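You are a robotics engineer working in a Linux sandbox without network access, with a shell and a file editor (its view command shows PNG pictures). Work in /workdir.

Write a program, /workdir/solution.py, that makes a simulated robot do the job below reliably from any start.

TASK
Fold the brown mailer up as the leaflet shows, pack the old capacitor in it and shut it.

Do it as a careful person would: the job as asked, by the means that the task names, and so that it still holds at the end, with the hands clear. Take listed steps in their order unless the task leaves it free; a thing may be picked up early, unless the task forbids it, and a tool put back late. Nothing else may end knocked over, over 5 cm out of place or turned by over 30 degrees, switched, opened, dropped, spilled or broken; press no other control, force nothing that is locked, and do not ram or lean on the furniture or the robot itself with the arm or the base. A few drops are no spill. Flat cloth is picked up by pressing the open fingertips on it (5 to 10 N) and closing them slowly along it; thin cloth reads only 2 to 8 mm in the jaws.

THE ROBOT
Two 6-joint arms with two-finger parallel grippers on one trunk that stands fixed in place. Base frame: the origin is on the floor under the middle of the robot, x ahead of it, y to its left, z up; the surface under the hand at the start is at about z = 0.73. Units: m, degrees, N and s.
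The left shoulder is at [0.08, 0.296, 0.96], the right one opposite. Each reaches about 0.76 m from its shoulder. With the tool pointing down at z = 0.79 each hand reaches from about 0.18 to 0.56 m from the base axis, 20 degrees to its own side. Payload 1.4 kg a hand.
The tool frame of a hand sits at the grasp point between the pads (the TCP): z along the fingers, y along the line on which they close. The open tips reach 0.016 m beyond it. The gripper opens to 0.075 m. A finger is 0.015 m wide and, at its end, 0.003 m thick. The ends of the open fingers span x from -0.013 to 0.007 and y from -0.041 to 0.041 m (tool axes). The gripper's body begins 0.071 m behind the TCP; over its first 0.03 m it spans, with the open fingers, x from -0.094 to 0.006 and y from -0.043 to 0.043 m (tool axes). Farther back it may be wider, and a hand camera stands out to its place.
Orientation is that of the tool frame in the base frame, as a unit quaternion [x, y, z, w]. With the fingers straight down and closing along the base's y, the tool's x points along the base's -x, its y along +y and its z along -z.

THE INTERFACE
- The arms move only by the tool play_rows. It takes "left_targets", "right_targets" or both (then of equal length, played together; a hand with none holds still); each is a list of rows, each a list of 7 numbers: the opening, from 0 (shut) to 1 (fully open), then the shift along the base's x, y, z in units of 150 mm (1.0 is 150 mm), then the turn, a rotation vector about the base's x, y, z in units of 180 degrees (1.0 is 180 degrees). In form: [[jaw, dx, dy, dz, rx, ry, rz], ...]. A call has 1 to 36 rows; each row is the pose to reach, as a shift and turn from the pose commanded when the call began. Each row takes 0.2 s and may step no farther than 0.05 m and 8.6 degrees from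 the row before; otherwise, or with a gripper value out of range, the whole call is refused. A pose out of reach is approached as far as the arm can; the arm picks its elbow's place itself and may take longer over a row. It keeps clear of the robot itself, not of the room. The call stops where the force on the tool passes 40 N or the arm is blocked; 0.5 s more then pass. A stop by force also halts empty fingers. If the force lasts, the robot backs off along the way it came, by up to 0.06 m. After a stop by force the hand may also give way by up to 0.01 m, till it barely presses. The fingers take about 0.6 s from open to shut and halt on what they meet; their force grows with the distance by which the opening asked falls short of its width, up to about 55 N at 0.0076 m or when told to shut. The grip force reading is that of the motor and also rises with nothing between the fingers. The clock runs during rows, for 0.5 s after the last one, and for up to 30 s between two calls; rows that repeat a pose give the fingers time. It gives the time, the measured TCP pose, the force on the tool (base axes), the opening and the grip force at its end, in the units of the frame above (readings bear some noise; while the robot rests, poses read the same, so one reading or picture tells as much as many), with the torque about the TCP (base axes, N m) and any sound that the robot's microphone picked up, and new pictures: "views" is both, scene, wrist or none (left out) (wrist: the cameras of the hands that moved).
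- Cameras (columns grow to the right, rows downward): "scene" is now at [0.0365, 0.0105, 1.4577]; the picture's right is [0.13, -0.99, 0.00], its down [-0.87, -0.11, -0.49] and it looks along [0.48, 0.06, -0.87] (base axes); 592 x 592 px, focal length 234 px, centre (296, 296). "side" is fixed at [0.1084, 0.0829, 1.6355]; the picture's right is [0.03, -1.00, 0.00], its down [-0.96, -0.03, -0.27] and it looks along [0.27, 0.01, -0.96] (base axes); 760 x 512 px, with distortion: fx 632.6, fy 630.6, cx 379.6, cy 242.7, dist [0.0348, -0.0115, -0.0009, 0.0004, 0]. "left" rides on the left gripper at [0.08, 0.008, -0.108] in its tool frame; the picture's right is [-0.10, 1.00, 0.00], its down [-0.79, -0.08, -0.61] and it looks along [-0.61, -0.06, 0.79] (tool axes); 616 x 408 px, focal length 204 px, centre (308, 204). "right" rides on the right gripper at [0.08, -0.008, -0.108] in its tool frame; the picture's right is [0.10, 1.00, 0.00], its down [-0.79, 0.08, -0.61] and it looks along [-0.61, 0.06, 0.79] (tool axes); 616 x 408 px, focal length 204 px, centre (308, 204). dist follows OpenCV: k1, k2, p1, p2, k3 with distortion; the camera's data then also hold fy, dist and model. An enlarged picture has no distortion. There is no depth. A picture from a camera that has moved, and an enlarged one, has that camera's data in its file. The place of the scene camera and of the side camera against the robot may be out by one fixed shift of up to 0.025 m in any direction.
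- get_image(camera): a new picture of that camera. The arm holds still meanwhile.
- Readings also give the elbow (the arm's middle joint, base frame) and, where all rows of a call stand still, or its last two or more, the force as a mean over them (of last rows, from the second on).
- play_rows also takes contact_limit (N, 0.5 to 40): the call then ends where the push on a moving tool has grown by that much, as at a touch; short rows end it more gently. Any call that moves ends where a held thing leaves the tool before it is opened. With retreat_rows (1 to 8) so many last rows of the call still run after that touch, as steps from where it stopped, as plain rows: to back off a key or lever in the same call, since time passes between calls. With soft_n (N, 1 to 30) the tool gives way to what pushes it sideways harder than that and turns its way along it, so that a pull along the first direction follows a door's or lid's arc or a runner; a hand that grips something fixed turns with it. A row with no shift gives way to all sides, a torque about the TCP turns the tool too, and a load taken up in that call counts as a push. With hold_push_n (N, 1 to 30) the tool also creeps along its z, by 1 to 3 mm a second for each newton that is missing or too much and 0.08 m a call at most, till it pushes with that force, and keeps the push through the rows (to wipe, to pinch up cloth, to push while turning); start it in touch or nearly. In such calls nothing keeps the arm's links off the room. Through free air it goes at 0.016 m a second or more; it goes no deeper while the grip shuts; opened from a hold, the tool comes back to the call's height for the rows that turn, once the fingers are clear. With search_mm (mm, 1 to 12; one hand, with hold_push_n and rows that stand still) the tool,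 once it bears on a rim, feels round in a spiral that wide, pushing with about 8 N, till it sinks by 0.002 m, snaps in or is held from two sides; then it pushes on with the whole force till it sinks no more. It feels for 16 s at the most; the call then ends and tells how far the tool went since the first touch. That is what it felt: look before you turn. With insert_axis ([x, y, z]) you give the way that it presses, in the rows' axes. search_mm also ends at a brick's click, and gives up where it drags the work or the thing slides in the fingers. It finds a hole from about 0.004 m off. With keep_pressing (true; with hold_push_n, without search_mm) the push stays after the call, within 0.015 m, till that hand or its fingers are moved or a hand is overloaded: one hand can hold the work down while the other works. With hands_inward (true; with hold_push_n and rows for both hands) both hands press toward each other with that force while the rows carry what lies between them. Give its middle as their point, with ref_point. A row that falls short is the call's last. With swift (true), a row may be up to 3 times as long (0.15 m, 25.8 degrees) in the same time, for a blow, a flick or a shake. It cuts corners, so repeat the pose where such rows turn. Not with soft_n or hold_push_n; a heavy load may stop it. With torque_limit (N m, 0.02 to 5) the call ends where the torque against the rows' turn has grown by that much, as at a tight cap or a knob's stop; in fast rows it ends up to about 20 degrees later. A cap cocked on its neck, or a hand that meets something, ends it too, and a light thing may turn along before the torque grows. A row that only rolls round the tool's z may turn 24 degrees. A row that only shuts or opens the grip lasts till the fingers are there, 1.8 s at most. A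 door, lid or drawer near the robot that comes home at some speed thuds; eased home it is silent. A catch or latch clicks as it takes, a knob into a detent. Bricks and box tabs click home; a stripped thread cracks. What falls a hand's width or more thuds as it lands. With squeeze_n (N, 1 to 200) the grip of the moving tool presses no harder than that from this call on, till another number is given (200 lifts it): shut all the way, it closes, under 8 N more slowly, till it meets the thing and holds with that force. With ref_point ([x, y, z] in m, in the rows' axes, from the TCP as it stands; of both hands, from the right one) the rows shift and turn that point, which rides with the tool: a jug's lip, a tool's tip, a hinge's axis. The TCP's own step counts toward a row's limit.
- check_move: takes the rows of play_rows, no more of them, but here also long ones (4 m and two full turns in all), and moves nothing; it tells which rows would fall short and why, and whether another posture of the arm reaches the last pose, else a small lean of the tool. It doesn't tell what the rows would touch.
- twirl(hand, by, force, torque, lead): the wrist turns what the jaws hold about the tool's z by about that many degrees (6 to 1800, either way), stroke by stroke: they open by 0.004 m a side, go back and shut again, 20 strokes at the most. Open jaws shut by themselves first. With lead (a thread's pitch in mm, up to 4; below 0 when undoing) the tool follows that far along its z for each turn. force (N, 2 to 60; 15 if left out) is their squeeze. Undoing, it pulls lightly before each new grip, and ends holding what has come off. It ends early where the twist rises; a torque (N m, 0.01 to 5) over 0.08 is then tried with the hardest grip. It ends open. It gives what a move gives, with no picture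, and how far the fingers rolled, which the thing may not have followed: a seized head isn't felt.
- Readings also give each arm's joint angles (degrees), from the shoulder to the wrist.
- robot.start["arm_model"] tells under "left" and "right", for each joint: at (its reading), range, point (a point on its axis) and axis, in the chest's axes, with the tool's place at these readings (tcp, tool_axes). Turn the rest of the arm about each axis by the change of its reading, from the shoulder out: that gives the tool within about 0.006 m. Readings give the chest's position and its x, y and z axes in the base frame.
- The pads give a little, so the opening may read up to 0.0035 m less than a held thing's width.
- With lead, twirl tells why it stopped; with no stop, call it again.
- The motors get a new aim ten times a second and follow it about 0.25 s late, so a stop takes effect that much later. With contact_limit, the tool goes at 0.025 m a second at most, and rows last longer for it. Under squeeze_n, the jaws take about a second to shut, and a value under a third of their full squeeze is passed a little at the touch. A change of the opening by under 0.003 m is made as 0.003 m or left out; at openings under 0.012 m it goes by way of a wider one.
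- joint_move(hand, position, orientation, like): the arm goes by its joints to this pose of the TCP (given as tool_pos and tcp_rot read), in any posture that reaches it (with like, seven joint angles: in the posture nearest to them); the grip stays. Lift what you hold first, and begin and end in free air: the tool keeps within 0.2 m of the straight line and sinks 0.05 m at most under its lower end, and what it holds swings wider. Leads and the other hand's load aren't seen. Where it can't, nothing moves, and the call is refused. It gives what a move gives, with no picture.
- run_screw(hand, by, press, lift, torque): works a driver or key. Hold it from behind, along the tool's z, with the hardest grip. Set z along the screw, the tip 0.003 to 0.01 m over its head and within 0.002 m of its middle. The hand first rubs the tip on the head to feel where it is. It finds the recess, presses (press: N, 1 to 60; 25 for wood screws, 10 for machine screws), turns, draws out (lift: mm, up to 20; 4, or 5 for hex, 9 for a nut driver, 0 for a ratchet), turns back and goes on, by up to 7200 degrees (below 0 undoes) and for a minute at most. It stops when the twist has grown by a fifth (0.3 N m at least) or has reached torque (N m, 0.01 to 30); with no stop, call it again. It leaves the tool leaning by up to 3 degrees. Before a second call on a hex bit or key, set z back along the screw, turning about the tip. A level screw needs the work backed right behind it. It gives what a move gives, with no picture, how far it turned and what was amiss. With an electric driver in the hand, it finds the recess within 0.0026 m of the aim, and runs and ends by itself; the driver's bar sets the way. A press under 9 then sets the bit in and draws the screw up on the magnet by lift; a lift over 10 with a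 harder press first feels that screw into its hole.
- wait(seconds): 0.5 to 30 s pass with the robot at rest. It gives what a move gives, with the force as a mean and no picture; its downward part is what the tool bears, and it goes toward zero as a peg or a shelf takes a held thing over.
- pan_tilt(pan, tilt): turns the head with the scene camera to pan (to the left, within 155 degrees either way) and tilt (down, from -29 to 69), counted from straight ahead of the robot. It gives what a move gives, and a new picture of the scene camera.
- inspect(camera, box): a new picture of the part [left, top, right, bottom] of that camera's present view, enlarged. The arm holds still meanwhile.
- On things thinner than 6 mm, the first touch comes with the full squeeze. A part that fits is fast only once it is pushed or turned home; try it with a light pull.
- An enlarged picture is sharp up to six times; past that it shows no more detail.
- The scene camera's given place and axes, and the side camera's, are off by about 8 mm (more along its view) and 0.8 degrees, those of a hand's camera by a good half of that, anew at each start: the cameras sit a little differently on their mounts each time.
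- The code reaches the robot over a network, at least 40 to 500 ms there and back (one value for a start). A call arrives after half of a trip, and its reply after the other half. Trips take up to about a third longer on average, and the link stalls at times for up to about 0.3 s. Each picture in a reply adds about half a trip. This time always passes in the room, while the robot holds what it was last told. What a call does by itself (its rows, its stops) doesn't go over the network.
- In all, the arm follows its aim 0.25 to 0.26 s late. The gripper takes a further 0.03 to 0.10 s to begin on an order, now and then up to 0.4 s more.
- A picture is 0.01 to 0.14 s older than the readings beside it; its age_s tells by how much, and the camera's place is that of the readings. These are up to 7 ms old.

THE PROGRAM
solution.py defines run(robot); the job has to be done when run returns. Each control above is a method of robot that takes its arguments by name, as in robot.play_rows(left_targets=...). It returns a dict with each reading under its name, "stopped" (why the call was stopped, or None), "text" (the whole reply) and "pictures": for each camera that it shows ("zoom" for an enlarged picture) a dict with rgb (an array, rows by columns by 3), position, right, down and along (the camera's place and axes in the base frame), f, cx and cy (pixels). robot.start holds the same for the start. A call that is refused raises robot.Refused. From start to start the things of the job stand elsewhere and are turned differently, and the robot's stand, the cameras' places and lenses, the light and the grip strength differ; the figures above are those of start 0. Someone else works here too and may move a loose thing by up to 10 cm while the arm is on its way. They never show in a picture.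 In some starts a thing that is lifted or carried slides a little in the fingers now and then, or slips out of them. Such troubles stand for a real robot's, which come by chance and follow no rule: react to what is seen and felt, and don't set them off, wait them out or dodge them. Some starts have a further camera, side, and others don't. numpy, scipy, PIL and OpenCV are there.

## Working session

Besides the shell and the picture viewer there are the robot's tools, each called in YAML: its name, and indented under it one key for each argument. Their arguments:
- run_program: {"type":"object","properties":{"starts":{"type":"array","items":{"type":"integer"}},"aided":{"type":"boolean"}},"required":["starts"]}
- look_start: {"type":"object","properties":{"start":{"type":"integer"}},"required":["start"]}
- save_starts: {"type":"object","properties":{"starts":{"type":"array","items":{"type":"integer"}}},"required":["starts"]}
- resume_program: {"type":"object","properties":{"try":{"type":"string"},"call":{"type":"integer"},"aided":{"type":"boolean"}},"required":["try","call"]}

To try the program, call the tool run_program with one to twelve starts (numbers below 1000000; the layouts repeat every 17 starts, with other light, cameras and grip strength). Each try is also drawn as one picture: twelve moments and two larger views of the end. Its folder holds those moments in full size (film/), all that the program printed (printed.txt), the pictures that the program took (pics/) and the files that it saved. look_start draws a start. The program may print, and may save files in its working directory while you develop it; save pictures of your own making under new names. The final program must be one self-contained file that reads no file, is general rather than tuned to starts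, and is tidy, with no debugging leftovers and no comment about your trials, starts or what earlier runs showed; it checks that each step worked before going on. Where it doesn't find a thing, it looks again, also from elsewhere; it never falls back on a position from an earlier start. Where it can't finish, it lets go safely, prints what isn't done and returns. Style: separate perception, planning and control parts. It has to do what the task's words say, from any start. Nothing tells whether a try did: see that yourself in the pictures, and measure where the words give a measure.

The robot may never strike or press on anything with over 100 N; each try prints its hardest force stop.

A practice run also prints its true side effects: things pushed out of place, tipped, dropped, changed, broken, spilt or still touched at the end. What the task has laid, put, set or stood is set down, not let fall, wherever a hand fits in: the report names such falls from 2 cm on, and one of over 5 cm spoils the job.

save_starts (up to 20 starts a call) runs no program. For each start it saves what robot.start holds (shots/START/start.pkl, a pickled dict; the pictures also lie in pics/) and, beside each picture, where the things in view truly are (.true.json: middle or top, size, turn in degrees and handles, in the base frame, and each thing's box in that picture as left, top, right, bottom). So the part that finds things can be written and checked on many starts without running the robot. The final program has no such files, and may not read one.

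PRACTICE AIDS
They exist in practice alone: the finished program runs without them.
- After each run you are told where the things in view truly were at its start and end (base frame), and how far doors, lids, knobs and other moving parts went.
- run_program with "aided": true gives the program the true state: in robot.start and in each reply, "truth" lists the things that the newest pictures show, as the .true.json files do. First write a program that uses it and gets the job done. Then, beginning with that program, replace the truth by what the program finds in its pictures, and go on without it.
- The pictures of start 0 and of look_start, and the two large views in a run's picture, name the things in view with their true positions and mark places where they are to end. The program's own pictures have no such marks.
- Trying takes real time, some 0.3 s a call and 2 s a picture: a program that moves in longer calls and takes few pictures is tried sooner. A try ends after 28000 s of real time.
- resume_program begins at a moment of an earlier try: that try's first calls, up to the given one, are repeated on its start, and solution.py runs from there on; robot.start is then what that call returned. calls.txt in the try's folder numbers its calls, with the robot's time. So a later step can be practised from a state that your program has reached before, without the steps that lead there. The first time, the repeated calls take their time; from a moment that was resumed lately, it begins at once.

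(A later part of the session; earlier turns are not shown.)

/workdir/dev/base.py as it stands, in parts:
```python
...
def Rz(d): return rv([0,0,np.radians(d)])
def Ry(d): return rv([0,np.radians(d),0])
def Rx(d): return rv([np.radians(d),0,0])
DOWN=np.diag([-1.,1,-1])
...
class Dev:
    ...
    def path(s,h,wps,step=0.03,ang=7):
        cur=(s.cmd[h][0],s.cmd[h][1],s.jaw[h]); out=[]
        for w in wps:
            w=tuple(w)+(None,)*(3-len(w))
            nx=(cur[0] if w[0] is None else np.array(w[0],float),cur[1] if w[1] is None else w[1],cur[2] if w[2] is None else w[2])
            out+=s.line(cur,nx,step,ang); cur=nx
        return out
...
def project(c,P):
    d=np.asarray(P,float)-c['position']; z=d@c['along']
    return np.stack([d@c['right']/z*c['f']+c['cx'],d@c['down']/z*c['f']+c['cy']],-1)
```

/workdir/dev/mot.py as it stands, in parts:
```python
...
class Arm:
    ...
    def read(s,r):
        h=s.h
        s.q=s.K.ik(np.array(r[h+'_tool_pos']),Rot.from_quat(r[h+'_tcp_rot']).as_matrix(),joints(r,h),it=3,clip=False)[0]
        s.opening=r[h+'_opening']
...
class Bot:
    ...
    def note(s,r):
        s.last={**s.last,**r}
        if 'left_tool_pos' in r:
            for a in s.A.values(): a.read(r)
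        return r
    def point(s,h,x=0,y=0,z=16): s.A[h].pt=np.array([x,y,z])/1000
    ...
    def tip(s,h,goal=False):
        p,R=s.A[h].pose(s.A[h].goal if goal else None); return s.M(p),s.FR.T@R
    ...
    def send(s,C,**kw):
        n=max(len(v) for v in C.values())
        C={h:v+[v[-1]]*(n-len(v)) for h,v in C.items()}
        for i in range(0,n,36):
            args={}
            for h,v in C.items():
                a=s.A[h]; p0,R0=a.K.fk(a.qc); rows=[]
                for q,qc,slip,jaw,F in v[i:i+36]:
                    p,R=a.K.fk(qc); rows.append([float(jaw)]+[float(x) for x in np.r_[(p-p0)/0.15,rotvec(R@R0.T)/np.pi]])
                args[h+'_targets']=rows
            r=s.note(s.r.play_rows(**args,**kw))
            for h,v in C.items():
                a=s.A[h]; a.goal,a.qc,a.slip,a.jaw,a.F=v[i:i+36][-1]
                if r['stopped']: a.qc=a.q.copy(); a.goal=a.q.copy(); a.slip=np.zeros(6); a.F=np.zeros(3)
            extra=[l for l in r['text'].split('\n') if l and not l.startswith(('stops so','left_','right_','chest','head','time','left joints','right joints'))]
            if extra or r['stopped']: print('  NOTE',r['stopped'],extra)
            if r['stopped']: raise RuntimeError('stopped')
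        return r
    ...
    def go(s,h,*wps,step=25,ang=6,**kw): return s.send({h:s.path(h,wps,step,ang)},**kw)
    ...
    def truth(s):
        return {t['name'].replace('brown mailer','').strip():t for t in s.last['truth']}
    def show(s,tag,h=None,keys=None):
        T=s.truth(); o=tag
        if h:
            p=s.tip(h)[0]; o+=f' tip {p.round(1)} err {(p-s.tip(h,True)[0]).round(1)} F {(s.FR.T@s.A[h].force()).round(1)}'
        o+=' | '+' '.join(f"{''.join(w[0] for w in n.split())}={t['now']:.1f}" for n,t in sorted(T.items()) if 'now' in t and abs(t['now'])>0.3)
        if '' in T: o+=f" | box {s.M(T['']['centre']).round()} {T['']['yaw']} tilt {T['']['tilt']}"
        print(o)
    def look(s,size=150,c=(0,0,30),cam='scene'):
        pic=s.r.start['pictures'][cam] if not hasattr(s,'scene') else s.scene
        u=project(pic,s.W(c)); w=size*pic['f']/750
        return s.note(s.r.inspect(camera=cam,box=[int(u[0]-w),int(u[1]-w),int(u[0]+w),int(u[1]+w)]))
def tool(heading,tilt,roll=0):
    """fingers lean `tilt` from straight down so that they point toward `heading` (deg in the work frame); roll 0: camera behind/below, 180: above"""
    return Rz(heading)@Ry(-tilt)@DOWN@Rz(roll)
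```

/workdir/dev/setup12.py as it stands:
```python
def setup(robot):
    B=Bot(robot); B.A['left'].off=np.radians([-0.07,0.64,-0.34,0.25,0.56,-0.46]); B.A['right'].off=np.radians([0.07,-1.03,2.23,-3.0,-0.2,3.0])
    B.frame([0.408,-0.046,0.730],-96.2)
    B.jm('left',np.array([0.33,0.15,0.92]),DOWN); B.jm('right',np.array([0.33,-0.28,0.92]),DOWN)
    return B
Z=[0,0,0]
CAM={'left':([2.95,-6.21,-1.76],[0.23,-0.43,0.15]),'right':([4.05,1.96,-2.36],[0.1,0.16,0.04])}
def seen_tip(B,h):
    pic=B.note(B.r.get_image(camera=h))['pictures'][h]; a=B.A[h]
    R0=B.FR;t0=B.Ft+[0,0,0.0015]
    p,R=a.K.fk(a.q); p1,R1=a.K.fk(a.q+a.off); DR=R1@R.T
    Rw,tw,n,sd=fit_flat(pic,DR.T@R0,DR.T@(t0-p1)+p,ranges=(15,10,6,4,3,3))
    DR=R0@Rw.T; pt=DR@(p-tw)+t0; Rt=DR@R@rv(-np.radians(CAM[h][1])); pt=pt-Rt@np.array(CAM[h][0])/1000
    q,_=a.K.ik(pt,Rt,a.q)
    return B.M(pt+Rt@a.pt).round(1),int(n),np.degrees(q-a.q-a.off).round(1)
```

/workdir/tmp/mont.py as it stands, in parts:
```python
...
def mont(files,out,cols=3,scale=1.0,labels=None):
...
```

run_program:
  starts: [12]
  aided: true

```text
start 12: the program ran to its end; ended at 81 s after 46 calls; force stops 0; side effects: return box is still touched; picture: runs/017_start12/film.png
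truly, at the start (base frame, m): brown mailer middle [0.408, -0.046, 0.731], turned -96.0 degrees; old capacitor middle [0.505, -0.298, 0.746], turned -76.0 degrees; brown mailer inside top [0.412, -0.046, 0.733], turned -96.0 degrees; brown mailer left front ear middle [0.343, 0.076, 0.731], turned to -0.0 degrees (shut 90.0, open 0.0); brown mailer left outer wall middle [0.421, 0.073, 0.731], turned to -0.0 degrees (shut 90.0, open 0.0); brown mailer front wall middle [0.329, -0.037, 0.731], turned to 0.0 degrees (shut 90.0, open 0.0); brown mailer left wall top middle [0.424, 0.101, 0.731], turned to 0.0 degrees (shut 90.0, open 0.0); brown mailer left inner wall middle [0.427, 0.129, 0.731], turned to 0.0 degrees (shut 90.0, open 0.0); brown mailer left back ear middle [0.498, 0.059, 0.731], turned to 0.0 degrees (shut 90.0, open 0.0); brown mailer right inner wall middle [0.389, -0.221, 0.731], turned to 0.0 degrees (shut 90.0, open 0.0); brown mailer right front ear middle [0.318, -0.15, 0.731], turned to -0.0 degrees (shut 90.0, open 0.0); brown mailer right wall top middle [0.392, -0.193, 0.731], turned to 0.0 degrees (shut 90.0, open 0.0); brown mailer back wall middle [0.487, -0.054, 0.731], turned to -0.0 degrees (shut 90.0, open 0.0); brown mailer right outer wall middle [0.395, -0.164, 0.731], turned to -0.0 degrees (shut 90.0, open 0.0); brown mailer right back ear middle [0.473, -0.167, 0.731], turned to 0.0 degrees (shut 90.0, open 0.0); brown mailer left lid wing middle [0.577, 0.037, 0.731], turned to 0.0 degrees (shut 90.0, open 0.0)
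truly, at the end (base frame, m): brown mailer middle [0.408, -0.046, 0.731], turned -96.0 degrees; old capacitor middle [0.505, -0.298, 0.746], turned -76.0 degrees; brown mailer inside top [0.412, -0.046, 0.733], turned -96.0 degrees; brown mailer left outer wall middle [0.421, 0.073, 0.732], turned to 0.0 degrees (shut 90.0, open 0.0); brown mailer right front ear middle [0.318, -0.15, 0.732], turned to 0.0 degrees (shut 90.0, open 0.0); brown mailer front wall middle [0.329, -0.037, 0.731], turned to 0.0 degrees (shut 90.0, open 0.0); brown mailer back wall middle [0.487, -0.054, 0.731], turned to 0.0 degrees (shut 90.0, open 0.0); brown mailer left front ear middle [0.343, 0.076, 0.732], turned to 0.0 degrees (shut 90.0, open 0.0); brown mailer left wall top middle [0.424, 0.101, 0.732], turned to -0.0 degrees (shut 90.0, open 0.0); brown mailer left back ear middle [0.498, 0.058, 0.732], turned to 0.0 degrees (shut 90.0, open 0.0); brown mailer left inner wall middle [0.427, 0.129, 0.732], turned to -0.0 degrees (shut 90.0, open 0.0); brown mailer right outer wall middle [0.395, -0.164, 0.732], turned to 0.1 degrees (shut 90.0, open 0.0); brown mailer lid middle [0.565, -0.063, 0.731], turned to -0.0 degrees (shut 90.0, open 0.0); brown mailer right wall top middle [0.392, -0.193, 0.732], turned to 0.0 degrees (shut 90.0, open 0.0); brown mailer left lid wing middle [0.577, 0.037, 0.731], turned to 0.0 degrees (shut 90.0, open 0.0); brown mailer right back ear middle [0.473, -0.167, 0.732], turned to 0.0 degrees (shut 90.0, open 0.0)
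truly, parts that move: brown mailer left front ear turns from 90 (shut) to 0 (open) degrees: -0 at the start, -0 to -0 on the way, 0 at the end; brown mailer left outer wall turns from 90 (shut) to 0 (open) degrees: -0 at the start, -0 to -0 on the way, 0 at the end; brown mailer front wall turns from 90 (shut) to 0 (open) degrees: 0 at the start, 0 to 0 on the way, 0 at the end; brown mailer left wall top turns from 90 (shut) to 0 (open) degrees: 0 at the start, 0 to 0 on the way, -0 at the end; brown mailer left inner wall turns from 90 (shut) to 0 (open) degrees: 0 at the start, 0 to 0 on the way, -0 at the end; brown mailer left back ear turns from 90 (shut) to 0 (open) degrees: 0 at the start, 0 to 0 on the way, 0 at the end; brown mailer right inner wall turns from 90 (shut) to 0 (open) degrees: 0 at the start, 0 to 7.2 on the way, 0.1 at the end; brown mailer right front ear turns from 90 (shut) to 0 (open) degrees: -0 at the start, -0 to -0 on the way, 0 at the end
lean 5 N 5 (-7.3,-2.5) (3.7,-1.5) (3.7,1.3) [1.8 0.1 0. ] (3.9,7.4) [3.6 1.9 1.5] (4.7,12.3) [4.8 3.3 2.8] (5.9,18.7) [6.6 5.1 4.5] (7.5,24.8) [8.4 7.  6.2] HELD
 end |  | box [0. 0. 1.] -96.0 tilt 0
lean 15 N 5 (-9.3,-2.3) (4.2,-1.8) (4.2,1.8) [1.9 0.3 0.2] (4.5,8.4) [3.8 2.1 1.7] (5.3,13.6) [4.9 3.9 3.5] (6.1,18.4) [6.5 5.  4.4] (8.7,26.3) [8.3 7.9 7.2] HELD
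 end |  | box [0. 0. 1.] -96.0 tilt 0
  NOTE None ['right hand out of reach, approached as far as the arm can: row 4 (row 4: the arm would meet the other arm; short by 0.01 m and 0.0 degrees)']
  NOTE None ['right hand out of reach, approached as far as the arm can: row 1 (row 1: the arm would meet the other arm; short by 0.007 m and 1.0 degrees)']
lean 5 N 6 (-19.8,-1.3) (-19.0,-1.2)   NOTE None ['right hand out of reach, approached as far as the arm can: row 1 (row 1: the arm would meet the other arm; short by 0.011 m and 1.0 degrees)']
(-19.0,-1.1) [0.] (-19.0,-1.1) [0.] (-18.9,-1.0) [0.] (-18.2,-0.5) [0.] (-17.9,-0.4) [0.] HELD
 end |  | box [0. 0. 1.] -96.0 tilt 0
lean 15 N 6 (-68.6,-10.6) (-48.7,-10.1) (-44.3,-10.8) [0.] (-44.2,-10.7) [0.] (-44.1,-10.5) [0.] (-44.0,-9.5) [0.] (-44.2,-5.9) [0.] HELD
 end |  | box [0. 0. 1.] -96.0 tilt 0
```

```bash
cd /workdir
cat > tmp/t7.py <<'E'
import pickle,numpy as np,cv2,sys,json
sys.path.insert(0,'tmp');from mont import mont
exec(open('dev/base.py').read())
ims=[]
for s in range(17):
    st=pickle.load(open(f'shots/{s}/start.pkl','rb')); c=st['pictures']['scene']
    xs=np.arange(1.0,-0.0,-0.004); ys=np.arange(0.8,-0.6,-0.004)
    X,Y=np.meshgrid(xs,ys,indexing='ij'); P=np.stack([X,Y,0*X+0.73],-1)
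    uv=project(c,P).astype('f4'); im=cv2.remap(c['rgb'],uv[...,0],uv[...,1],cv2.INTER_LINEAR)[...,::-1].copy()
    for x in (0.2,0.4,0.6,0.8):
        for y in (-.4,-.2,0,.2,.4,.6): cv2.drawMarker(im,(int((0.8-y)/.004),int((1-x)/.004)),(0,0,255) if y else (255,0,0),cv2.MARKER_CROSS,5)
    ims.append(im)
mont(ims,'tmp/a.png',4,1.0)
E
python3 tmp/t7.py
```

```text
(no output)
```

View /workdir/tmp/a.png

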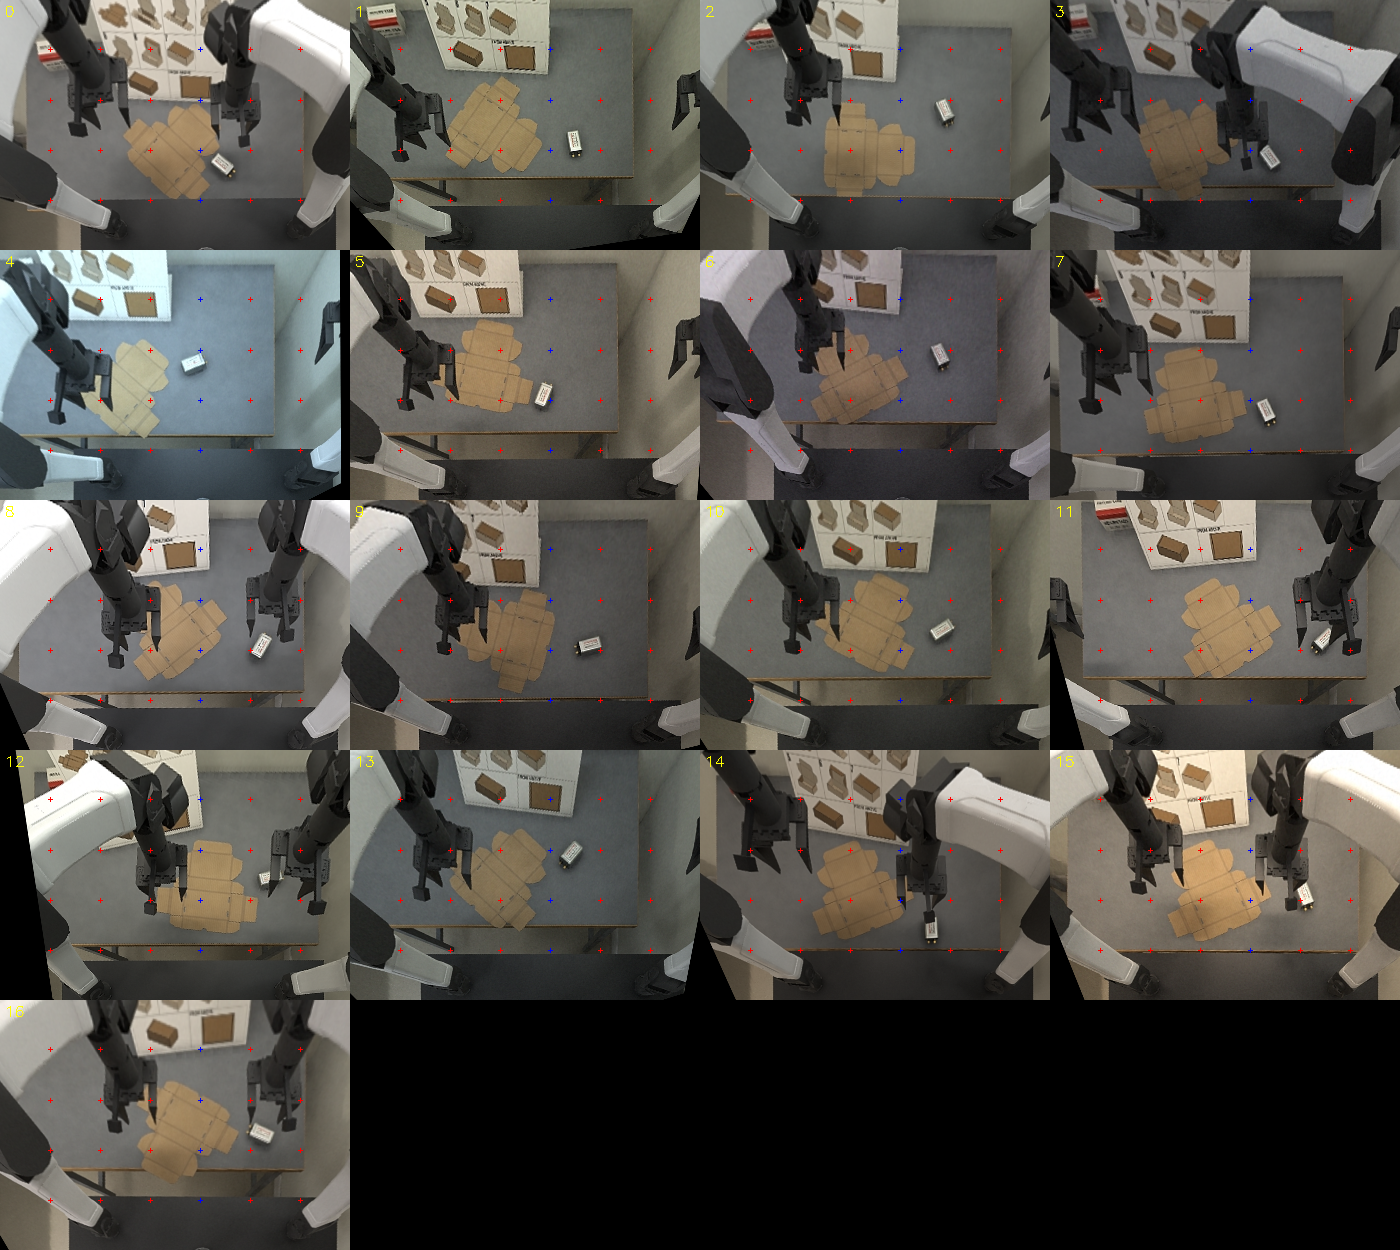

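```bash
cd /workdir
cat > dev/e8.py <<'E'
def run(robot):
    B=setup(robot); B.A['right'].off[0]-=np.radians(0.4)
    B.go('left',([-200,0,120],tool(0,30,0),0))
    h='right'
    B.go(h,([40,0,30],tool(150,10,0),0,Z)); B.go(h,([40,0,3],),(None,None,None,[0,0,-12]),step=8); B.show('down',h)
    for x in (20,0,-20): B.go(h,([x,0,3],),step=3); B.show('drag',h)
    for x in (0,20,40,60): B.go(h,([x,0,3],),step=3); B.show('drag',h)
    B.go(h,(None,None,None,Z),([150,0,40],))
    B.go('left',([-120,0,40],tool(0,30,0),0))
    B.go('left',([-120,0,4],),(None,None,None,[0,0,-30]),step=8)
    B.go(h,([140,0,3],),(None,None,None,[0,0,-6]),step=8); B.show('down',h)
    for x in (120,100,80): B.go(h,([x,0,3],),step=3); B.show('rub',h)
    for x in (100,120,140,160): B.go(h,([x,0,3],),step=3); B.show('rub',h)
E
./mk.sh dev/base.py dev/kin.py dev/flat.py dev/mot.py dev/setup12.py dev/e8.py && python3 tmp/dry.py | tail -1
```

```text
dry ok
```

run_program:
  starts: [12]
  aided: true

```text
start 12: the program ran to its end; ended at 58 s after 23 calls; force stops 0; side effects: return box right side is still touched; return box left side is still touched; picture: runs/018_start12/film.png
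truly, at the start (base frame, m): brown mailer middle [0.408, -0.046, 0.731], turned -96.0 degrees; old capacitor middle [0.505, -0.298, 0.746], turned -76.0 degrees; brown mailer inside top [0.412, -0.046, 0.733], turned -96.0 degrees; brown mailer left front ear middle [0.343, 0.076, 0.731], turned to -0.0 degrees (shut 90.0, open 0.0); brown mailer left outer wall middle [0.421, 0.073, 0.731], turned to -0.0 degrees (shut 90.0, open 0.0); brown mailer front wall middle [0.329, -0.037, 0.731], turned to 0.0 degrees (shut 90.0, open 0.0); brown mailer left wall top middle [0.424, 0.101, 0.731], turned to 0.0 degrees (shut 90.0, open 0.0); brown mailer left inner wall middle [0.427, 0.129, 0.731], turned to 0.0 degrees (shut 90.0, open 0.0); brown mailer left back ear middle [0.498, 0.059, 0.731], turned to 0.0 degrees (shut 90.0, open 0.0); brown mailer right inner wall middle [0.389, -0.221, 0.731], turned to 0.0 degrees (shut 90.0, open 0.0); brown mailer right front ear middle [0.318, -0.15, 0.731], turned to -0.0 degrees (shut 90.0, open 0.0); brown mailer right wall top middle [0.392, -0.193, 0.731], turned to 0.0 degrees (shut 90.0, open 0.0); brown mailer back wall middle [0.487, -0.054, 0.731], turned to -0.0 degrees (shut 90.0, open 0.0); brown mailer right outer wall middle [0.395, -0.164, 0.731], turned to -0.0 degrees (shut 90.0, open 0.0); brown mailer right back ear middle [0.473, -0.167, 0.731], turned to 0.0 degrees (shut 90.0, open 0.0); brown mailer left lid wing middle [0.577, 0.037, 0.731], turned to 0.0 degrees (shut 90.0, open 0.0)
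truly, at the end (base frame, m): brown mailer middle [0.408, -0.046, 0.732], turned -96.0 degrees; old capacitor middle [0.505, -0.298, 0.746], turned -76.0 degrees; brown mailer inside top [0.412, -0.047, 0.733], turned -96.0 degrees; brown mailer right wall top middle [0.392, -0.193, 0.731], turned to 0.1 degrees (shut 90.0, open 0.0); brown mailer left outer wall middle [0.421, 0.072, 0.731], turned to -0.0 degrees (shut 90.0, open 0.0); brown mailer left wall top middle [0.424, 0.101, 0.731], turned to 0.4 degrees (shut 90.0, open 0.0); brown mailer right outer wall middle [0.395, -0.165, 0.731], turned to -0.0 degrees (shut 90.0, open 0.0); brown mailer right inner wall middle [0.389, -0.221, 0.732], turned to -0.0 degrees (shut 90.0, open 0.0); brown mailer left inner wall middle [0.427, 0.129, 0.732], turned to -0.0 degrees (shut 90.0, open 0.0); brown mailer left front ear middle [0.342, 0.075, 0.732], turned to 0.0 degrees (shut 90.0, open 0.0); brown mailer right front ear middle [0.318, -0.151, 0.732], turned to 0.0 degrees (shut 90.0, open 0.0); brown mailer left back ear middle [0.498, 0.058, 0.732], turned to 0.0 degrees (shut 90.0, open 0.0); brown mailer right back ear middle [0.473, -0.167, 0.732], turned to 0.0 degrees (shut 90.0, open 0.0); brown mailer front wall middle [0.329, -0.038, 0.732], turned to 0.0 degrees (shut 90.0, open 0.0); brown mailer back wall middle [0.487, -0.055, 0.732], turned to 0.0 degrees (shut 90.0, open 0.0); brown mailer left lid wing middle [0.576, 0.036, 0.732], turned to 0.0 degrees (shut 90.0, open 0.0)
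truly, parts that move: brown mailer left front ear turns from 90 (shut) to 0 (open) degrees: -0 at the start, -0 to -0 on the way, 0 at the end; brown mailer left outer wall turns from 90 (shut) to 0 (open) degrees: -0 at the start, -0 to -0 on the way, -0 at the end; brown mailer front wall turns from 90 (shut) to 0 (open) degrees: 0 at the start, 0 to 0 on the way, 0 at the end; brown mailer left wall top turns from 90 (shut) to 0 (open) degrees: 0 at the start, 0 to 0.4 on the way, 0.4 at the end; brown mailer left inner wall turns from 90 (shut) to 0 (open) degrees: 0 at the start, 0 to 0 on the way, -0 at the end; brown mailer left back ear turns from 90 (shut) to 0 (open) degrees: 0 at the start, 0 to 0 on the way, 0 at the end; brown mailer right inner wall turns from 90 (shut) to 0 (open) degrees: 0 at the start, 0 to 0 on the way, -0 at the end; brown mailer right front ear turns from 90 (shut) to 0 (open) degrees: -0 at the start, -0 to -0 on the way, 0 at the end
down tip [40.8 -3.2  0.8] err [ 0.8 -3.2 -2.2] F [ -0.2  -0.1 -14. ] |  | box [0. 0. 1.] -96.0 tilt 0
drag tip [39.5 -3.1  0.9] err [19.5 -3.1 -2.1] F [ -1.9  -0.8 -11.5] |  | box [0. 0. 1.] -96.0 tilt 0
drag tip [38.5 -3.1  0.9] err [38.5 -3.  -2.1] F [ -4.   -1.2 -12. ] |  | box [0. 0. 1.] -96.0 tilt 0
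drag tip [37.3 -3.2  0.6] err [57.3 -3.2 -2.4] F [ -6.   -1.9 -11.3] |  | box [0. 0. 1.] -96.0 tilt 0
drag tip [38.5 -2.5  1. ] err [38.5 -2.5 -2. ] F [ -4.5  -1.1 -14.1] |  | box [0. 0. 1.] -96.0 tilt 0
drag tip [39.8 -2.6  1.2] err [19.8 -2.5 -1.8] F [ -2.6  -0.4 -13.4] |  | box [0. 0. 1.] -96.0 tilt 0
drag tip [42.1 -1.3  1.1] err [ 2.1 -1.3 -1.9] F [ -0.5   0.1 -11.9] |  | box [0. 0. 1.] -96.0 tilt 0
drag tip [43.8 -1.1  1.3] err [-16.2  -1.1  -1.7] F [ 2.2  0.4 -9.2] |  | box [0. 0. 1.] -96.0 tilt 0
down tip [140.8  -3.1   0.8] err [ 0.8 -3.1 -2.2] F [ 0.1  0.1 -7.6] | lwt=0.4 | box [0. 0. 2.] -96.0 tilt 0
rub tip [139.6  -3.1   0.5] err [19.6 -3.1 -2.5] F [-2.6 -0.6 -5.2] | lwt=0.4 | box [0. 0. 2.] -96.0 tilt 0
rub tip [128.6  -5.3   0.5] err [28.6 -5.3 -2.5] F [-4.  -0.9 -5.9] | lwt=0.4 | box [0. 0. 1.] -96.0 tilt 0
rub tip [111.4  -8.5   0.4] err [31.4 -8.5 -2.6] F [-4.  -0.6 -5.9] | lwt=0.4 | box [0. 0. 1.] -96.0 tilt 0
rub tip [112.3  -7.7   0.7] err [12.3 -7.7 -2.3] F [-1.8  0.4 -5.9] | lwt=0.4 | box [0. 0. 1.] -96.0 tilt 0
rub tip [114.1  -7.2   1. ] err [-5.9 -7.2 -2. ] F [ 0.9  1.  -5. ] | lwt=0.4 | box [0. 0. 1.] -96.0 tilt 0
rub tip [122.7  -4.9   1.6] err [-17.3  -4.9  -1.4] F [ 3.1  0.9 -3.5] | lwt=0.4 | box [0. 0. 1.] -96.0 tilt 0
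rub tip [140.6  -1.9   1.1] err [-19.4  -1.9  -1.9] F [ 3.3  0.4 -2.7] | lwt=0.4 | box [0. 0. 2.] -96.0 tilt 0
```

```bash
cd /workdir
cat > dev/e8.py <<'E'
def ang(B,*names):
    T=B.truth(); return [T[n]['now'] if n in T else np.nan for n in names]
up=np.array([0,0,1.])
def grip_R(head,lean,beta,flip):
    """head: direction from flap edge to the hinge; lean>0 fingers point to the hinge; beta: tilt along the hinge"""
    return Rz(head)@Ry(-lean)@Rx(beta)@DOWN@Rz(90*flip)
def curl(B,h,hinge,head,L,beta,flip,names,top=45,back=10):
    d=Rz(head)@[1,0,0]; e=np.array(hinge,float); R=lambda a:grip_R(head,a,beta,flip)
    sg=np.sign(R(0)[:,1]@d); cx=6 if R(0)[2,0]<0 else -7
    w=L+back+7; B.point(h,cx,sg*(w/2+1.5)); p=e+(back+1.5)*d+3*up
    B.go(h,(p+30*up,R(3),w/75,Z))
    B.go(h,(p,),(None,None,None,-14*up),step=8); B.show('down',h)
    B.point(h,cx,sg*((L+back)/2+1.5))
    B.go(h,(p,None,0),(p,),(p,),(p,),(p,),(p,),squeeze_n=6); B.show(f'sq {B.A[h].opening}',h)
    for a in range(0,-top-1,-9):
        B.go(h,(p,R(a)),ang=2); B.show(f'{a} {B.A[h].opening}',h)
    B.look()
    B.go(h,(p,None,1),(p,),(p,),(p,),squeeze_n=200); B.show('open',h)
    B.go(h,(p+30*up,R(-20),1,Z)); B.show('off',h)
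def pinch(B,h,hinge,head,beta,flip,names,leans):
    d=Rz(head)@[1,0,0]; e=np.array(hinge,float); R=lambda a:grip_R(head,a,beta,flip)
    cx=6 if R(0)[2,0]<0 else -7; B.point(h,cx,0)
    p=e-22*d+6*up
    B.go(h,(p+60*up,R(10),1,Z),(p,),step=10)
    B.go(h,(e-15*d+6*up,R(10),0.6),(e-8*d+6*up,R(5),0.3),(e-3*d+6*up,R(0),0.15),step=2); B.show('close',h)
    for a in leans:
        q=e+1.5*up-5*R(0)[:,2]
        B.go(h,(q,None,0),(q,),(q,),(q,),squeeze_n=25)
        B.go(h,(e+1.5*up-5*R(a)[:,2],R(a)),ang=3); B.show(f'lean {a}',h)
        B.go(h,(None,R(0),0.15),(e-10*d+6*up,None,0.6),(None,),(None,),ang=3); B.show(f'   rel',h)
    B.note(B.r.wait(seconds=20)); B.show('wait'); B.look()
    B.go(h,(p+70*up,))
def run(robot):
    B=setup(robot); B.A['right'].off[0]-=np.radians(0.4)
    h='right'
    curl(B,h,[90,-75,0],180,50,-25,1,('right front ear',))
    pinch(B,h,[90,-75,0],180,-25,1,('right front ear',),(0,-15,-30,-45))
E
./mk.sh dev/base.py dev/kin.py dev/flat.py dev/mot.py dev/setup12.py dev/e8.py && python3 tmp/dry.py | tail -3; python3 - <<'E'
exec(open('/workdir/solution.py').read())
print(grip_R(180,0,-25,1))
E
```

```text
dry ok
[[ 0.     -1.      0.    ]
 [-0.9063 -0.      0.4226]
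 [-0.4226 -0.     -0.9063]]
```

run_program:
  starts: [12]
  aided: true

```text
start 12: the program ran to its end; ended at 84 s after 31 calls; force stops 0; side effects: none; picture: runs/019_start12/film.png
truly, at the start (base frame, m): brown mailer middle [0.408, -0.046, 0.731], turned -96.0 degrees; old capacitor middle [0.505, -0.298, 0.746], turned -76.0 degrees; brown mailer inside top [0.412, -0.046, 0.733], turned -96.0 degrees; brown mailer left front ear middle [0.343, 0.076, 0.731], turned to -0.0 degrees (shut 90.0, open 0.0); brown mailer left outer wall middle [0.421, 0.073, 0.731], turned to -0.0 degrees (shut 90.0, open 0.0); brown mailer front wall middle [0.329, -0.037, 0.731], turned to 0.0 degrees (shut 90.0, open 0.0); brown mailer left wall top middle [0.424, 0.101, 0.731], turned to 0.0 degrees (shut 90.0, open 0.0); brown mailer left inner wall middle [0.427, 0.129, 0.731], turned to 0.0 degrees (shut 90.0, open 0.0); brown mailer left back ear middle [0.498, 0.059, 0.731], turned to 0.0 degrees (shut 90.0, open 0.0); brown mailer right inner wall middle [0.389, -0.221, 0.731], turned to 0.0 degrees (shut 90.0, open 0.0); brown mailer right front ear middle [0.318, -0.15, 0.731], turned to -0.0 degrees (shut 90.0, open 0.0); brown mailer right wall top middle [0.392, -0.193, 0.731], turned to 0.0 degrees (shut 90.0, open 0.0); brown mailer back wall middle [0.487, -0.054, 0.731], turned to -0.0 degrees (shut 90.0, open 0.0); brown mailer right outer wall middle [0.395, -0.164, 0.731], turned to -0.0 degrees (shut 90.0, open 0.0); brown mailer right back ear middle [0.473, -0.167, 0.731], turned to 0.0 degrees (shut 90.0, open 0.0); brown mailer left lid wing middle [0.577, 0.037, 0.731], turned to 0.0 degrees (shut 90.0, open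 0.0)
truly, at the end (base frame, m): brown mailer middle [0.41, -0.041, 0.732], turned -97.0 degrees; old capacitor middle [0.505, -0.298, 0.746], turned -76.0 degrees; brown mailer inside top [0.413, -0.042, 0.733], turned -97.0 degrees; brown mailer right front ear middle [0.318, -0.144, 0.732], turned to 0.0 degrees (shut 90.0, open 0.0); brown mailer right outer wall middle [0.395, -0.159, 0.732], turned to 0.0 degrees (shut 90.0, open 0.0); brown mailer right wall top middle [0.391, -0.188, 0.732], turned to -0.0 degrees (shut 90.0, open 0.0); brown mailer front wall middle [0.331, -0.031, 0.732], turned to 0.0 degrees (shut 90.0, open 0.0); brown mailer right inner wall middle [0.388, -0.216, 0.732], turned to -0.0 degrees (shut 90.0, open 0.0); brown mailer right back ear middle [0.473, -0.163, 0.732], turned to 0.0 degrees (shut 90.0, open 0.0); brown mailer back wall middle [0.489, -0.051, 0.732], turned to -0.0 degrees (shut 90.0, open 0.0); brown mailer left front ear middle [0.346, 0.081, 0.732], turned to 0.0 degrees (shut 90.0, open 0.0); brown mailer left inner wall middle [0.431, 0.134, 0.732], turned to 0.0 degrees (shut 90.0, open 0.0); brown mailer left wall top middle [0.428, 0.106, 0.732], turned to 0.0 degrees (shut 90.0, open 0.0); brown mailer right lid wing middle [0.555, -0.16, 0.732], turned to 0.0 degrees (shut 90.0, open 0.0); brown mailer left outer wall middle [0.424, 0.077, 0.732], turned to 0.0 degrees (shut 90.0, open 0.0); brown mailer lid middle [0.566, -0.061, 0.732], turned to 0.0 degrees (shut 90.0, open 0.0)
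truly, parts that move: brown mailer left front ear turns from 90 (shut) to 0 (open) degrees: -0 at the start, -0 to -0 on the way, 0 at the end; brown mailer left outer wall turns from 90 (shut) to 0 (open) degrees: -0 at the start, -0 to -0 on the way, 0 at the end; brown mailer front wall turns from 90 (shut) to 0 (open) degrees: 0 at the start, 0 to 0 on the way, 0 at the end; brown mailer left wall top turns from 90 (shut) to 0 (open) degrees: 0 at the start, 0 to 0 on the way, 0 at the end; brown mailer left inner wall turns from 90 (shut) to 0 (open) degrees: 0 at the start, 0 to 0 on the way, 0 at the end; brown mailer left back ear turns from 90 (shut) to 0 (open) degrees: 0 at the start, 0 to 0 on the way, 0 at the end; brown mailer right inner wall turns from 90 (shut) to 0 (open) degrees: 0 at the start, 0 to 0 on the way, -0 at the end; brown mailer right front ear turns from 90 (shut) to 0 (open) degrees: -0 at the start, -0 to 4.2 on the way, 0 at the end
  NOTE None ["right hand out of reach, approached as far as the arm can: row 8 (row 8: the arm would meet the robot's body; short by 0.005 m and 1.0 degrees)"]
down tip [ 81.8 -78.7   0.4] err [ 3.3 -3.7 -2.6] F [ -0.9   0.8 -17.3] |  | box [0. 0. 1.] -96.0 tilt 0
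sq 0.0505 tip [ 84.8 -78.6   0.4] err [ 6.3 -3.6 -2.6] F [ -1.    0.5 -16.6] | rfe=1.2 | box [-1. -0.  2.] -96.0 tilt 0
0 0.0418 tip [ 87.  -78.4   0.5] err [ 8.5 -3.4 -2.5] F [ -0.8   0.5 -16.6] | rfe=4.2 | box [-2.  1.  2.] -97.0 tilt 0
-9 0.0274 tip [ 80.7 -78.4  -0.7] err [ 2.2 -3.4 -3.7] F [  0.9  -0.3 -11.6] |  | box [-3.  1.  2.] -97.0 tilt 0
-18 0.0 tip [ 62.7 -70.7  -0.6] err [-15.8   4.3  -3.6] F [ 2.5 -1.3 -7.6] |  | box [-3.  1.  2.] -97.0 tilt 0
-27 0.0 tip [ 48.6 -63.9  -4.5] err [-29.9  11.1  -7.5] F [ 2.8 -2.1 -4.8] |  | box [-3.  1.  2.] -97.0 tilt 0
-36 0.0 tip [ 36.8 -58.2 -10.1] err [-41.7  16.8 -13.1] F [ 3.  -2.9 -2.9] |  | box [-3.  1.  1.] -97.0 tilt 0
-45 0.0 tip [ 37.4 -57.3 -14.1] err [-41.1  17.7 -17.1] F [ 2.2 -2.2 -4.9] |  | box [-3.  1.  1.] -97.0 tilt 0
  NOTE None ["right hand out of reach, approached as far as the arm can: row 1 (row 1: the arm can't take that pose from this posture; short by 0.0 m and 3.0 degrees)"]
open tip [ 66.5 -59.1   7. ] err [-12.   15.9   4. ] F [  0.2  -1.7 -12.5] |  | box [-3.  1.  2.] -97.0 tilt 0
off tip [ 52.6 -45.9  47.1] err [-25.9  29.1  14.1] F [ 0.8 -0.4 -6.5] |  | box [-5.  1.  2.] -97.0 tilt 0
close tip [ 65.8 -44.9  21. ] err [-27.2  30.1  15. ] F [ 0.5 -0.4 -5.9] |  | box [-5.  1.  2.] -97.0 tilt 0
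lean 0 tip [ 62.9 -46.2  20.9] err [-27.1  30.9  14.8] F [ 0.4 -0.4 -5.4] |  | box [-5.  1.  2.] -97.0 tilt 0
   rel tip [ 72.9 -46.2  16.8] err [-27.1  28.8  10.8] F [ 0.6 -1.2 -2.1] |  | box [-5.  1.  2.] -97.0 tilt 0
lean -15 tip [ 61.5 -48.1  20.6] err [-27.3  29.   14.8] F [ 1.7 -1.1 -5.6] |  | box [-5.  1.  2.] -97.0 tilt 0
   rel tip [ 74.2 -47.5  17.9] err [-25.8  27.5  11.9] F [ 0.8 -1.3 -2.2] |  | box [-5.  1.  2.] -97.0 tilt 0
lean -30 tip [ 60.  -47.1  19.5] err [-27.7  30.   14. ] F [ 2.4 -2.1 -4.2] |  | box [-5.  1.  2.] -97.0 tilt 0
   rel tip [ 74.2 -46.4  18.3] err [-25.8  28.6  12.3] F [ 0.6 -1.1 -2.7] |  | box [-5.  1.  2.] -97.0 tilt 0
lean -45 tip [ 59.3 -46.2  19.1] err [-27.5  30.9  14.4] F [ 2.7 -4.2 -0.5] |  | box [-5.  1.  2.] -97.0 tilt 0
   rel tip [ 74.5 -46.6  18. ] err [-25.5  28.4  12. ] F [ 2.8 -3.3  2.8] |  | box [-5.  1.  2.] -97.0 tilt 0
wait |  | box [-5.  1.  2.] -97.0 tilt 0
```

```bash
cd /workdir && python3 - <<'E'
s=open('dev/mot.py').read()
s=s.replace("            if r['stopped']: raise RuntimeError('stopped')","            if r['stopped'] or any('out of reach' in l for l in extra): raise RuntimeError('stopped')")
open('dev/mot.py','w').write(s)
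E
cat > dev/e9.py <<'E'
up=np.array([0,0,1.])
def run(robot):
    B=setup(robot); B.A['right'].off[0]-=np.radians(0.4)
    B.go('left',([-55,25,40],tool(0,45,90),0)); print(B.tip('left')[1])
    B.go('left',([-55,25,4],),(None,None,None,[0,0,-24]),step=8)
    h='right'; d=np.array([0,1,0.]); Rr=tool(90,8,90); print(Rr); sg=-np.sign(Rr[:,1]@d); B.point(h,0,sg*37.5*0.6)
    e=np.array([72,-105.2,0]); N=7
    B.go(h,(e-8*d+25*up,Rr,0.6,Z))
    B.go(h,(e-8*d,),(None,None,None,-6*up),step=8)
    B.go(h,(e-4*d,None,None,N*d-7*up),(e,None,None,N*d-3*up),step=1); B.show('push',h)
    for a in (3,8,14,20,26,32,38,44,50):
        t=np.radians(a); u=np.cos(t)*d-np.sin(t)*up; v=np.sin(t)*d+np.cos(t)*up
        B.go(h,(e+51*(d-u),None,None,N*u+min(2,0.2*a)*v),step=1.5); B.show(f'{a}',h)
    B.look()
    B.go(h,(e-10*d+45*up,None,None,Z),step=3); B.show('rel',h)
    B.point(h); B.go(h,(e-20*d+40*up,tool(90,20,90),0),(e-15*d+4*up,),(e+10*d+6*up,),step=6); B.show('under',h)
    for a in (60,75,90,105,120,135):
        t=np.radians(a); u=np.cos(t)*d-np.sin(t)*up; v=np.sin(t)*d+np.cos(t)*up
        B.go(h,(e+51*d-38*u-5*v+1.5*up,None,None,2*v),step=3); B.show(f'{a}',h)
        t=np.radians(a-45); u=np.cos(t)*d-np.sin(t)*up; v=np.sin(t)*d+np.cos(t)*up
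        B.go(h,(e+51*d-38*u-5*v+1.5*up,None,None,Z),step=3); B.show(f'   rel')
    B.note(B.r.wait(seconds=25)); B.show('wait'); B.look()
E
./mk.sh dev/base.py dev/kin.py dev/flat.py dev/mot.py dev/setup12.py dev/e9.py && python3 tmp/dry.py | tail -8
```

```text
Traceback (most recent call last):
  File "/workdir/tmp/dry.py", line 30, in <module>
    run(Fake()); print('dry ok')
    ~~~^^^^^^^^
  File "<string>", line 279, in run
  File "<string>", line 235, in go
  File "<string>", line 234, in path
  File "<string>", line 181, in commands
RuntimeError: left out of reach [0.4025 0.054  0.82  ] 0.022 [ 17.  45.  88.  62.  54. 118.]
```

```bash
cd /workdir && sed -i 's/tool(0,45,90),0/tool(0,45,-90),0/' dev/e9.py && ./mk.sh dev/base.py dev/kin.py dev/flat.py dev/mot.py dev/setup12.py dev/e9.py && python3 tmp/dry.py | tail -8
```

```text
[[ 0.0091 -0.701   0.7131]
 [-0.9999 -0.0114  0.0016]
 [ 0.007  -0.7131 -0.701 ]]
[[-1.     -0.      0.    ]
 [ 0.      0.9903  0.1392]
 [-0.      0.1392 -0.9903]]Traceback (most recent call last):
  File "/workdir/tmp/dry.py", line 30, in <module>
    run(Fake()); print('dry ok')
    ~~~^^^^^^^^
  File "<string>", line 283, in run
  File "<string>", line 235, in go
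  File "<string>", line 234, in path
  File "<string>", line 181, in commands
RuntimeError: right out of reach [ 0.2902 -0.1171  0.7647] 0.014 [ 32.  17. 134.  24.  95. 115.]
```

```bash
cd /workdir && sed -i 's/tool(90,8,90)/tool(90,8,-90)/; s/tool(90,20,90)/tool(90,20,-90)/; s/print(B.tip(.left.)\[1\])/pass/; s/print(Rr); //' dev/e9.py && ./mk.sh dev/base.py dev/kin.py dev/flat.py dev/mot.py dev/setup12.py dev/e9.py && python3 tmp/dry.py | tail -8
```

```text
dry ok
```

run_program:
  starts: [12]
  aided: true

```text
start 12: the program ran to its end; ended at 105 s after 33 calls; force stops 0; side effects: return box is still touched; picture: runs/020_start12/film.png
truly, at the start (base frame, m): brown mailer middle [0.408, -0.046, 0.731], turned -96.0 degrees; old capacitor middle [0.505, -0.298, 0.746], turned -76.0 degrees; brown mailer inside top [0.412, -0.046, 0.733], turned -96.0 degrees; brown mailer left front ear middle [0.343, 0.076, 0.731], turned to -0.0 degrees (shut 90.0, open 0.0); brown mailer left outer wall middle [0.421, 0.073, 0.731], turned to -0.0 degrees (shut 90.0, open 0.0); brown mailer front wall middle [0.329, -0.037, 0.731], turned to 0.0 degrees (shut 90.0, open 0.0); brown mailer left wall top middle [0.424, 0.101, 0.731], turned to 0.0 degrees (shut 90.0, open 0.0); brown mailer left inner wall middle [0.427, 0.129, 0.731], turned to 0.0 degrees (shut 90.0, open 0.0); brown mailer left back ear middle [0.498, 0.059, 0.731], turned to 0.0 degrees (shut 90.0, open 0.0); brown mailer right inner wall middle [0.389, -0.221, 0.731], turned to 0.0 degrees (shut 90.0, open 0.0); brown mailer right front ear middle [0.318, -0.15, 0.731], turned to -0.0 degrees (shut 90.0, open 0.0); brown mailer right wall top middle [0.392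, -0.193, 0.731], turned to 0.0 degrees (shut 90.0, open 0.0); brown mailer back wall middle [0.487, -0.054, 0.731], turned to -0.0 degrees (shut 90.0, open 0.0); brown mailer right outer wall middle [0.395, -0.164, 0.731], turned to -0.0 degrees (shut 90.0, open 0.0); brown mailer right back ear middle [0.473, -0.167, 0.731], turned to 0.0 degrees (shut 90.0, open 0.0); brown mailer left lid wing middle [0.577, 0.037, 0.731], turned to 0.0 degrees (shut 90.0, open 0.0)
truly, at the end (base frame, m): brown mailer middle [0.409, -0.046, 0.731], turned -96.0 degrees; old capacitor middle [0.505, -0.298, 0.746], turned -76.0 degrees; brown mailer inside top [0.413, -0.046, 0.733], turned -96.0 degrees; brown mailer left outer wall middle [0.421, 0.072, 0.731], turned to 0.0 degrees (shut 90.0, open 0.0); brown mailer right front ear middle [0.32, -0.151, 0.732], turned to -0.0 degrees (shut 90.0, open 0.0); brown mailer left back ear middle [0.498, 0.059, 0.731], turned to 0.0 degrees (shut 90.0, open 0.0); brown mailer back wall middle [0.488, -0.054, 0.731], turned to 0.0 degrees (shut 90.0, open 0.0); brown mailer left wall top middle [0.424, 0.101, 0.732], turned to -0.0 degrees (shut 90.0, open 0.0); brown mailer front wall middle [0.33, -0.038, 0.732], turned to 0.9 degrees (shut 90.0, open 0.0); brown mailer right outer wall middle [0.397, -0.164, 0.732], turned to -0.0 degrees (shut 90.0, open 0.0); brown mailer left inner wall middle [0.426, 0.129, 0.732], turned to -0.0 degrees (shut 90.0, open 0.0); brown mailer left front ear middle [0.342, 0.075, 0.732], turned to -0.0 degrees (shut 90.0, open 0.0); brown mailer right wall top middle [0.395, -0.193, 0.732], turned to -0.0 degrees (shut 90.0, open 0.0); brown mailer left lid wing middle [0.577, 0.038, 0.731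], turned to 0.0 degrees (shut 90.0, open 0.0); brown mailer right inner wall middle [0.392, -0.221, 0.732], turned to 0.0 degrees (shut 90.0, open 0.0); brown mailer lid middle [0.566, -0.061, 0.731], turned to -0.0 degrees (shut 90.0, open 0.0)
truly, parts that move: brown mailer left front ear turns from 90 (shut) to 0 (open) degrees: -0 at the start, -0 to -0 on the way, -0 at the end; brown mailer left outer wall turns from 90 (shut) to 0 (open) degrees: -0 at the start, -0 to -0 on the way, 0 at the end; brown mailer front wall turns from 90 (shut) to 0 (open) degrees: 0 at the start, 0 to 2.3 on the way, 0.9 at the end; brown mailer left wall top turns from 90 (shut) to 0 (open) degrees: 0 at the start, 0 to 0 on the way, -0 at the end; brown mailer left inner wall turns from 90 (shut) to 0 (open) degrees: 0 at the start, 0 to 0 on the way, -0 at the end; brown mailer left back ear turns from 90 (shut) to 0 (open) degrees: 0 at the start, 0 to 0 on the way, 0 at the end; brown mailer right inner wall turns from 90 (shut) to 0 (open) degrees: 0 at the start, 0 to 0 on the way, 0 at the end; brown mailer right front ear turns from 90 (shut) to 0 (open) degrees: -0 at the start, -0 to -0 on the way, -0 at the end
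push tip [ 68.6 -99.6  -0.6] err [-3.4  5.6 -0.6] F [ 0.7  6.1 -2.8] | fw=0.4 | box [0. 0. 1.] -96.0 tilt 0
3 tip [ 68.9 -98.3   1.7] err [-3.1  6.9 -1. ] F [-0.   5.7  4.2] | fw=2.3 | box [-0.  1.  1.] -96.0 tilt 0
8 tip [ 54.6 -58.2  21.1] err [-17.4  46.5  14. ] F [0.  0.7 0.6] | fw=0.9 | box [-0.  1.  1.] -96.0 tilt 0
14 tip [ 54.3 -56.3  23.9] err [-17.7  47.4  11.6] F [ 0.2 -0.2  2.5] | fw=0.9 | box [-0.  1.  1.] -96.0 tilt 0
20 tip [ 55.5 -56.5  26.8] err [-16.5  45.7   9.4] F [ 0.3 -0.5  3. ] | fw=0.9 | box [-0.  1.  1.] -96.0 tilt 0
26 tip [ 57.2 -54.6  30.4] err [-14.8  45.5   8. ] F [-0.  -0.6  2.7] | fw=0.9 | box [-0.  1.  1.] -96.0 tilt 0
32 tip [ 57.5 -53.5  34.8] err [-14.5  44.    7.7] F [-0.1 -0.4  1.8] | fw=0.9 | box [-0.  1.  1.] -96.0 tilt 0
38 tip [ 59.6 -53.3  36. ] err [-12.4  41.1   4.6] F [-0.1 -0.9  2.9] | fw=0.9 | box [-0.  1.  1.] -96.0 tilt 0
44 tip [ 59.8 -52.   39.8] err [-12.2  38.9   4.3] F [-0.2 -0.4  2. ] | fw=0.9 | box [-0.  1.  1.] -96.0 tilt 0
50 tip [ 61.3 -52.5  41.2] err [-10.7  34.5   2.1] F [-0.1 -0.7  2.1] | fw=0.9 | box [-0.  1.  1.] -96.0 tilt 0
rel tip [  72.4 -111.9   44.8] err [ 0.3  3.3 -0.2] F [-0.4 -0.7  1.5] | fw=0.9 | box [-0.  1.  1.] -96.0 tilt 0
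under tip [ 72.4 -94.8   7.4] err [0.4 0.4 1.4] F [ 0.3  0.7 -2.6] | fw=0.9 | box [-0.  1.  1.] -96.0 tilt 0
60 tip [ 66.6 -69.2  36.5] err [-5.4  8.3  4.6] F [0.2 0.  1.5] | fw=0.9 | box [-0.  1.  1.] -96.0 tilt 0
   rel | fw=0.9 | box [-0.  1.  1.] -96.0 tilt 0
75 tip [ 67.3 -58.3  41.2] err [-4.8 10.6  4.3] F [-0.1 -0.5  1.7] | fw=0.9 | box [-0.  1.  1.] -96.0 tilt 0
   rel | fw=0.9 | box [-0.  1.  1.] -96.0 tilt 0
90 tip [ 68.3 -50.5  43. ] err [-3.7  8.7  3.5] F [ 0.  -0.2  0.8] | fw=0.9 | box [-0.  1.  1.] -96.0 tilt 0
   rel | fw=0.9 | box [-0.  1.  1.] -96.0 tilt 0
105 tip [ 69.1 -39.7  43.1] err [-2.9  9.5  3.6] F [ 0.2  0.6 -1.5] | fw=0.9 | box [-0.  1.  1.] -96.0 tilt 0
   rel | fw=0.9 | box [-0.  1.  1.] -96.0 tilt 0
120 tip [ 68.5 -32.   38.8] err [-3.6  7.5  1.9] F [ 0.3  1.  -2.6] | fw=0.9 | box [-0.  1.  1.] -96.0 tilt 0
   rel | fw=0.9 | box [-0.  1.  1.] -96.0 tilt 0
135 tip [ 70.  -27.3  32.5] err [-2.   3.6  0.6] F [ 0.2  1.5 -3.2] | fw=0.9 | box [-0.  1.  1.] -96.0 tilt 0
   rel | fw=0.9 | box [-0.  1.  1.] -96.0 tilt 0
wait | fw=0.9 | box [-0.  1.  1.] -96.0 tilt 0
```

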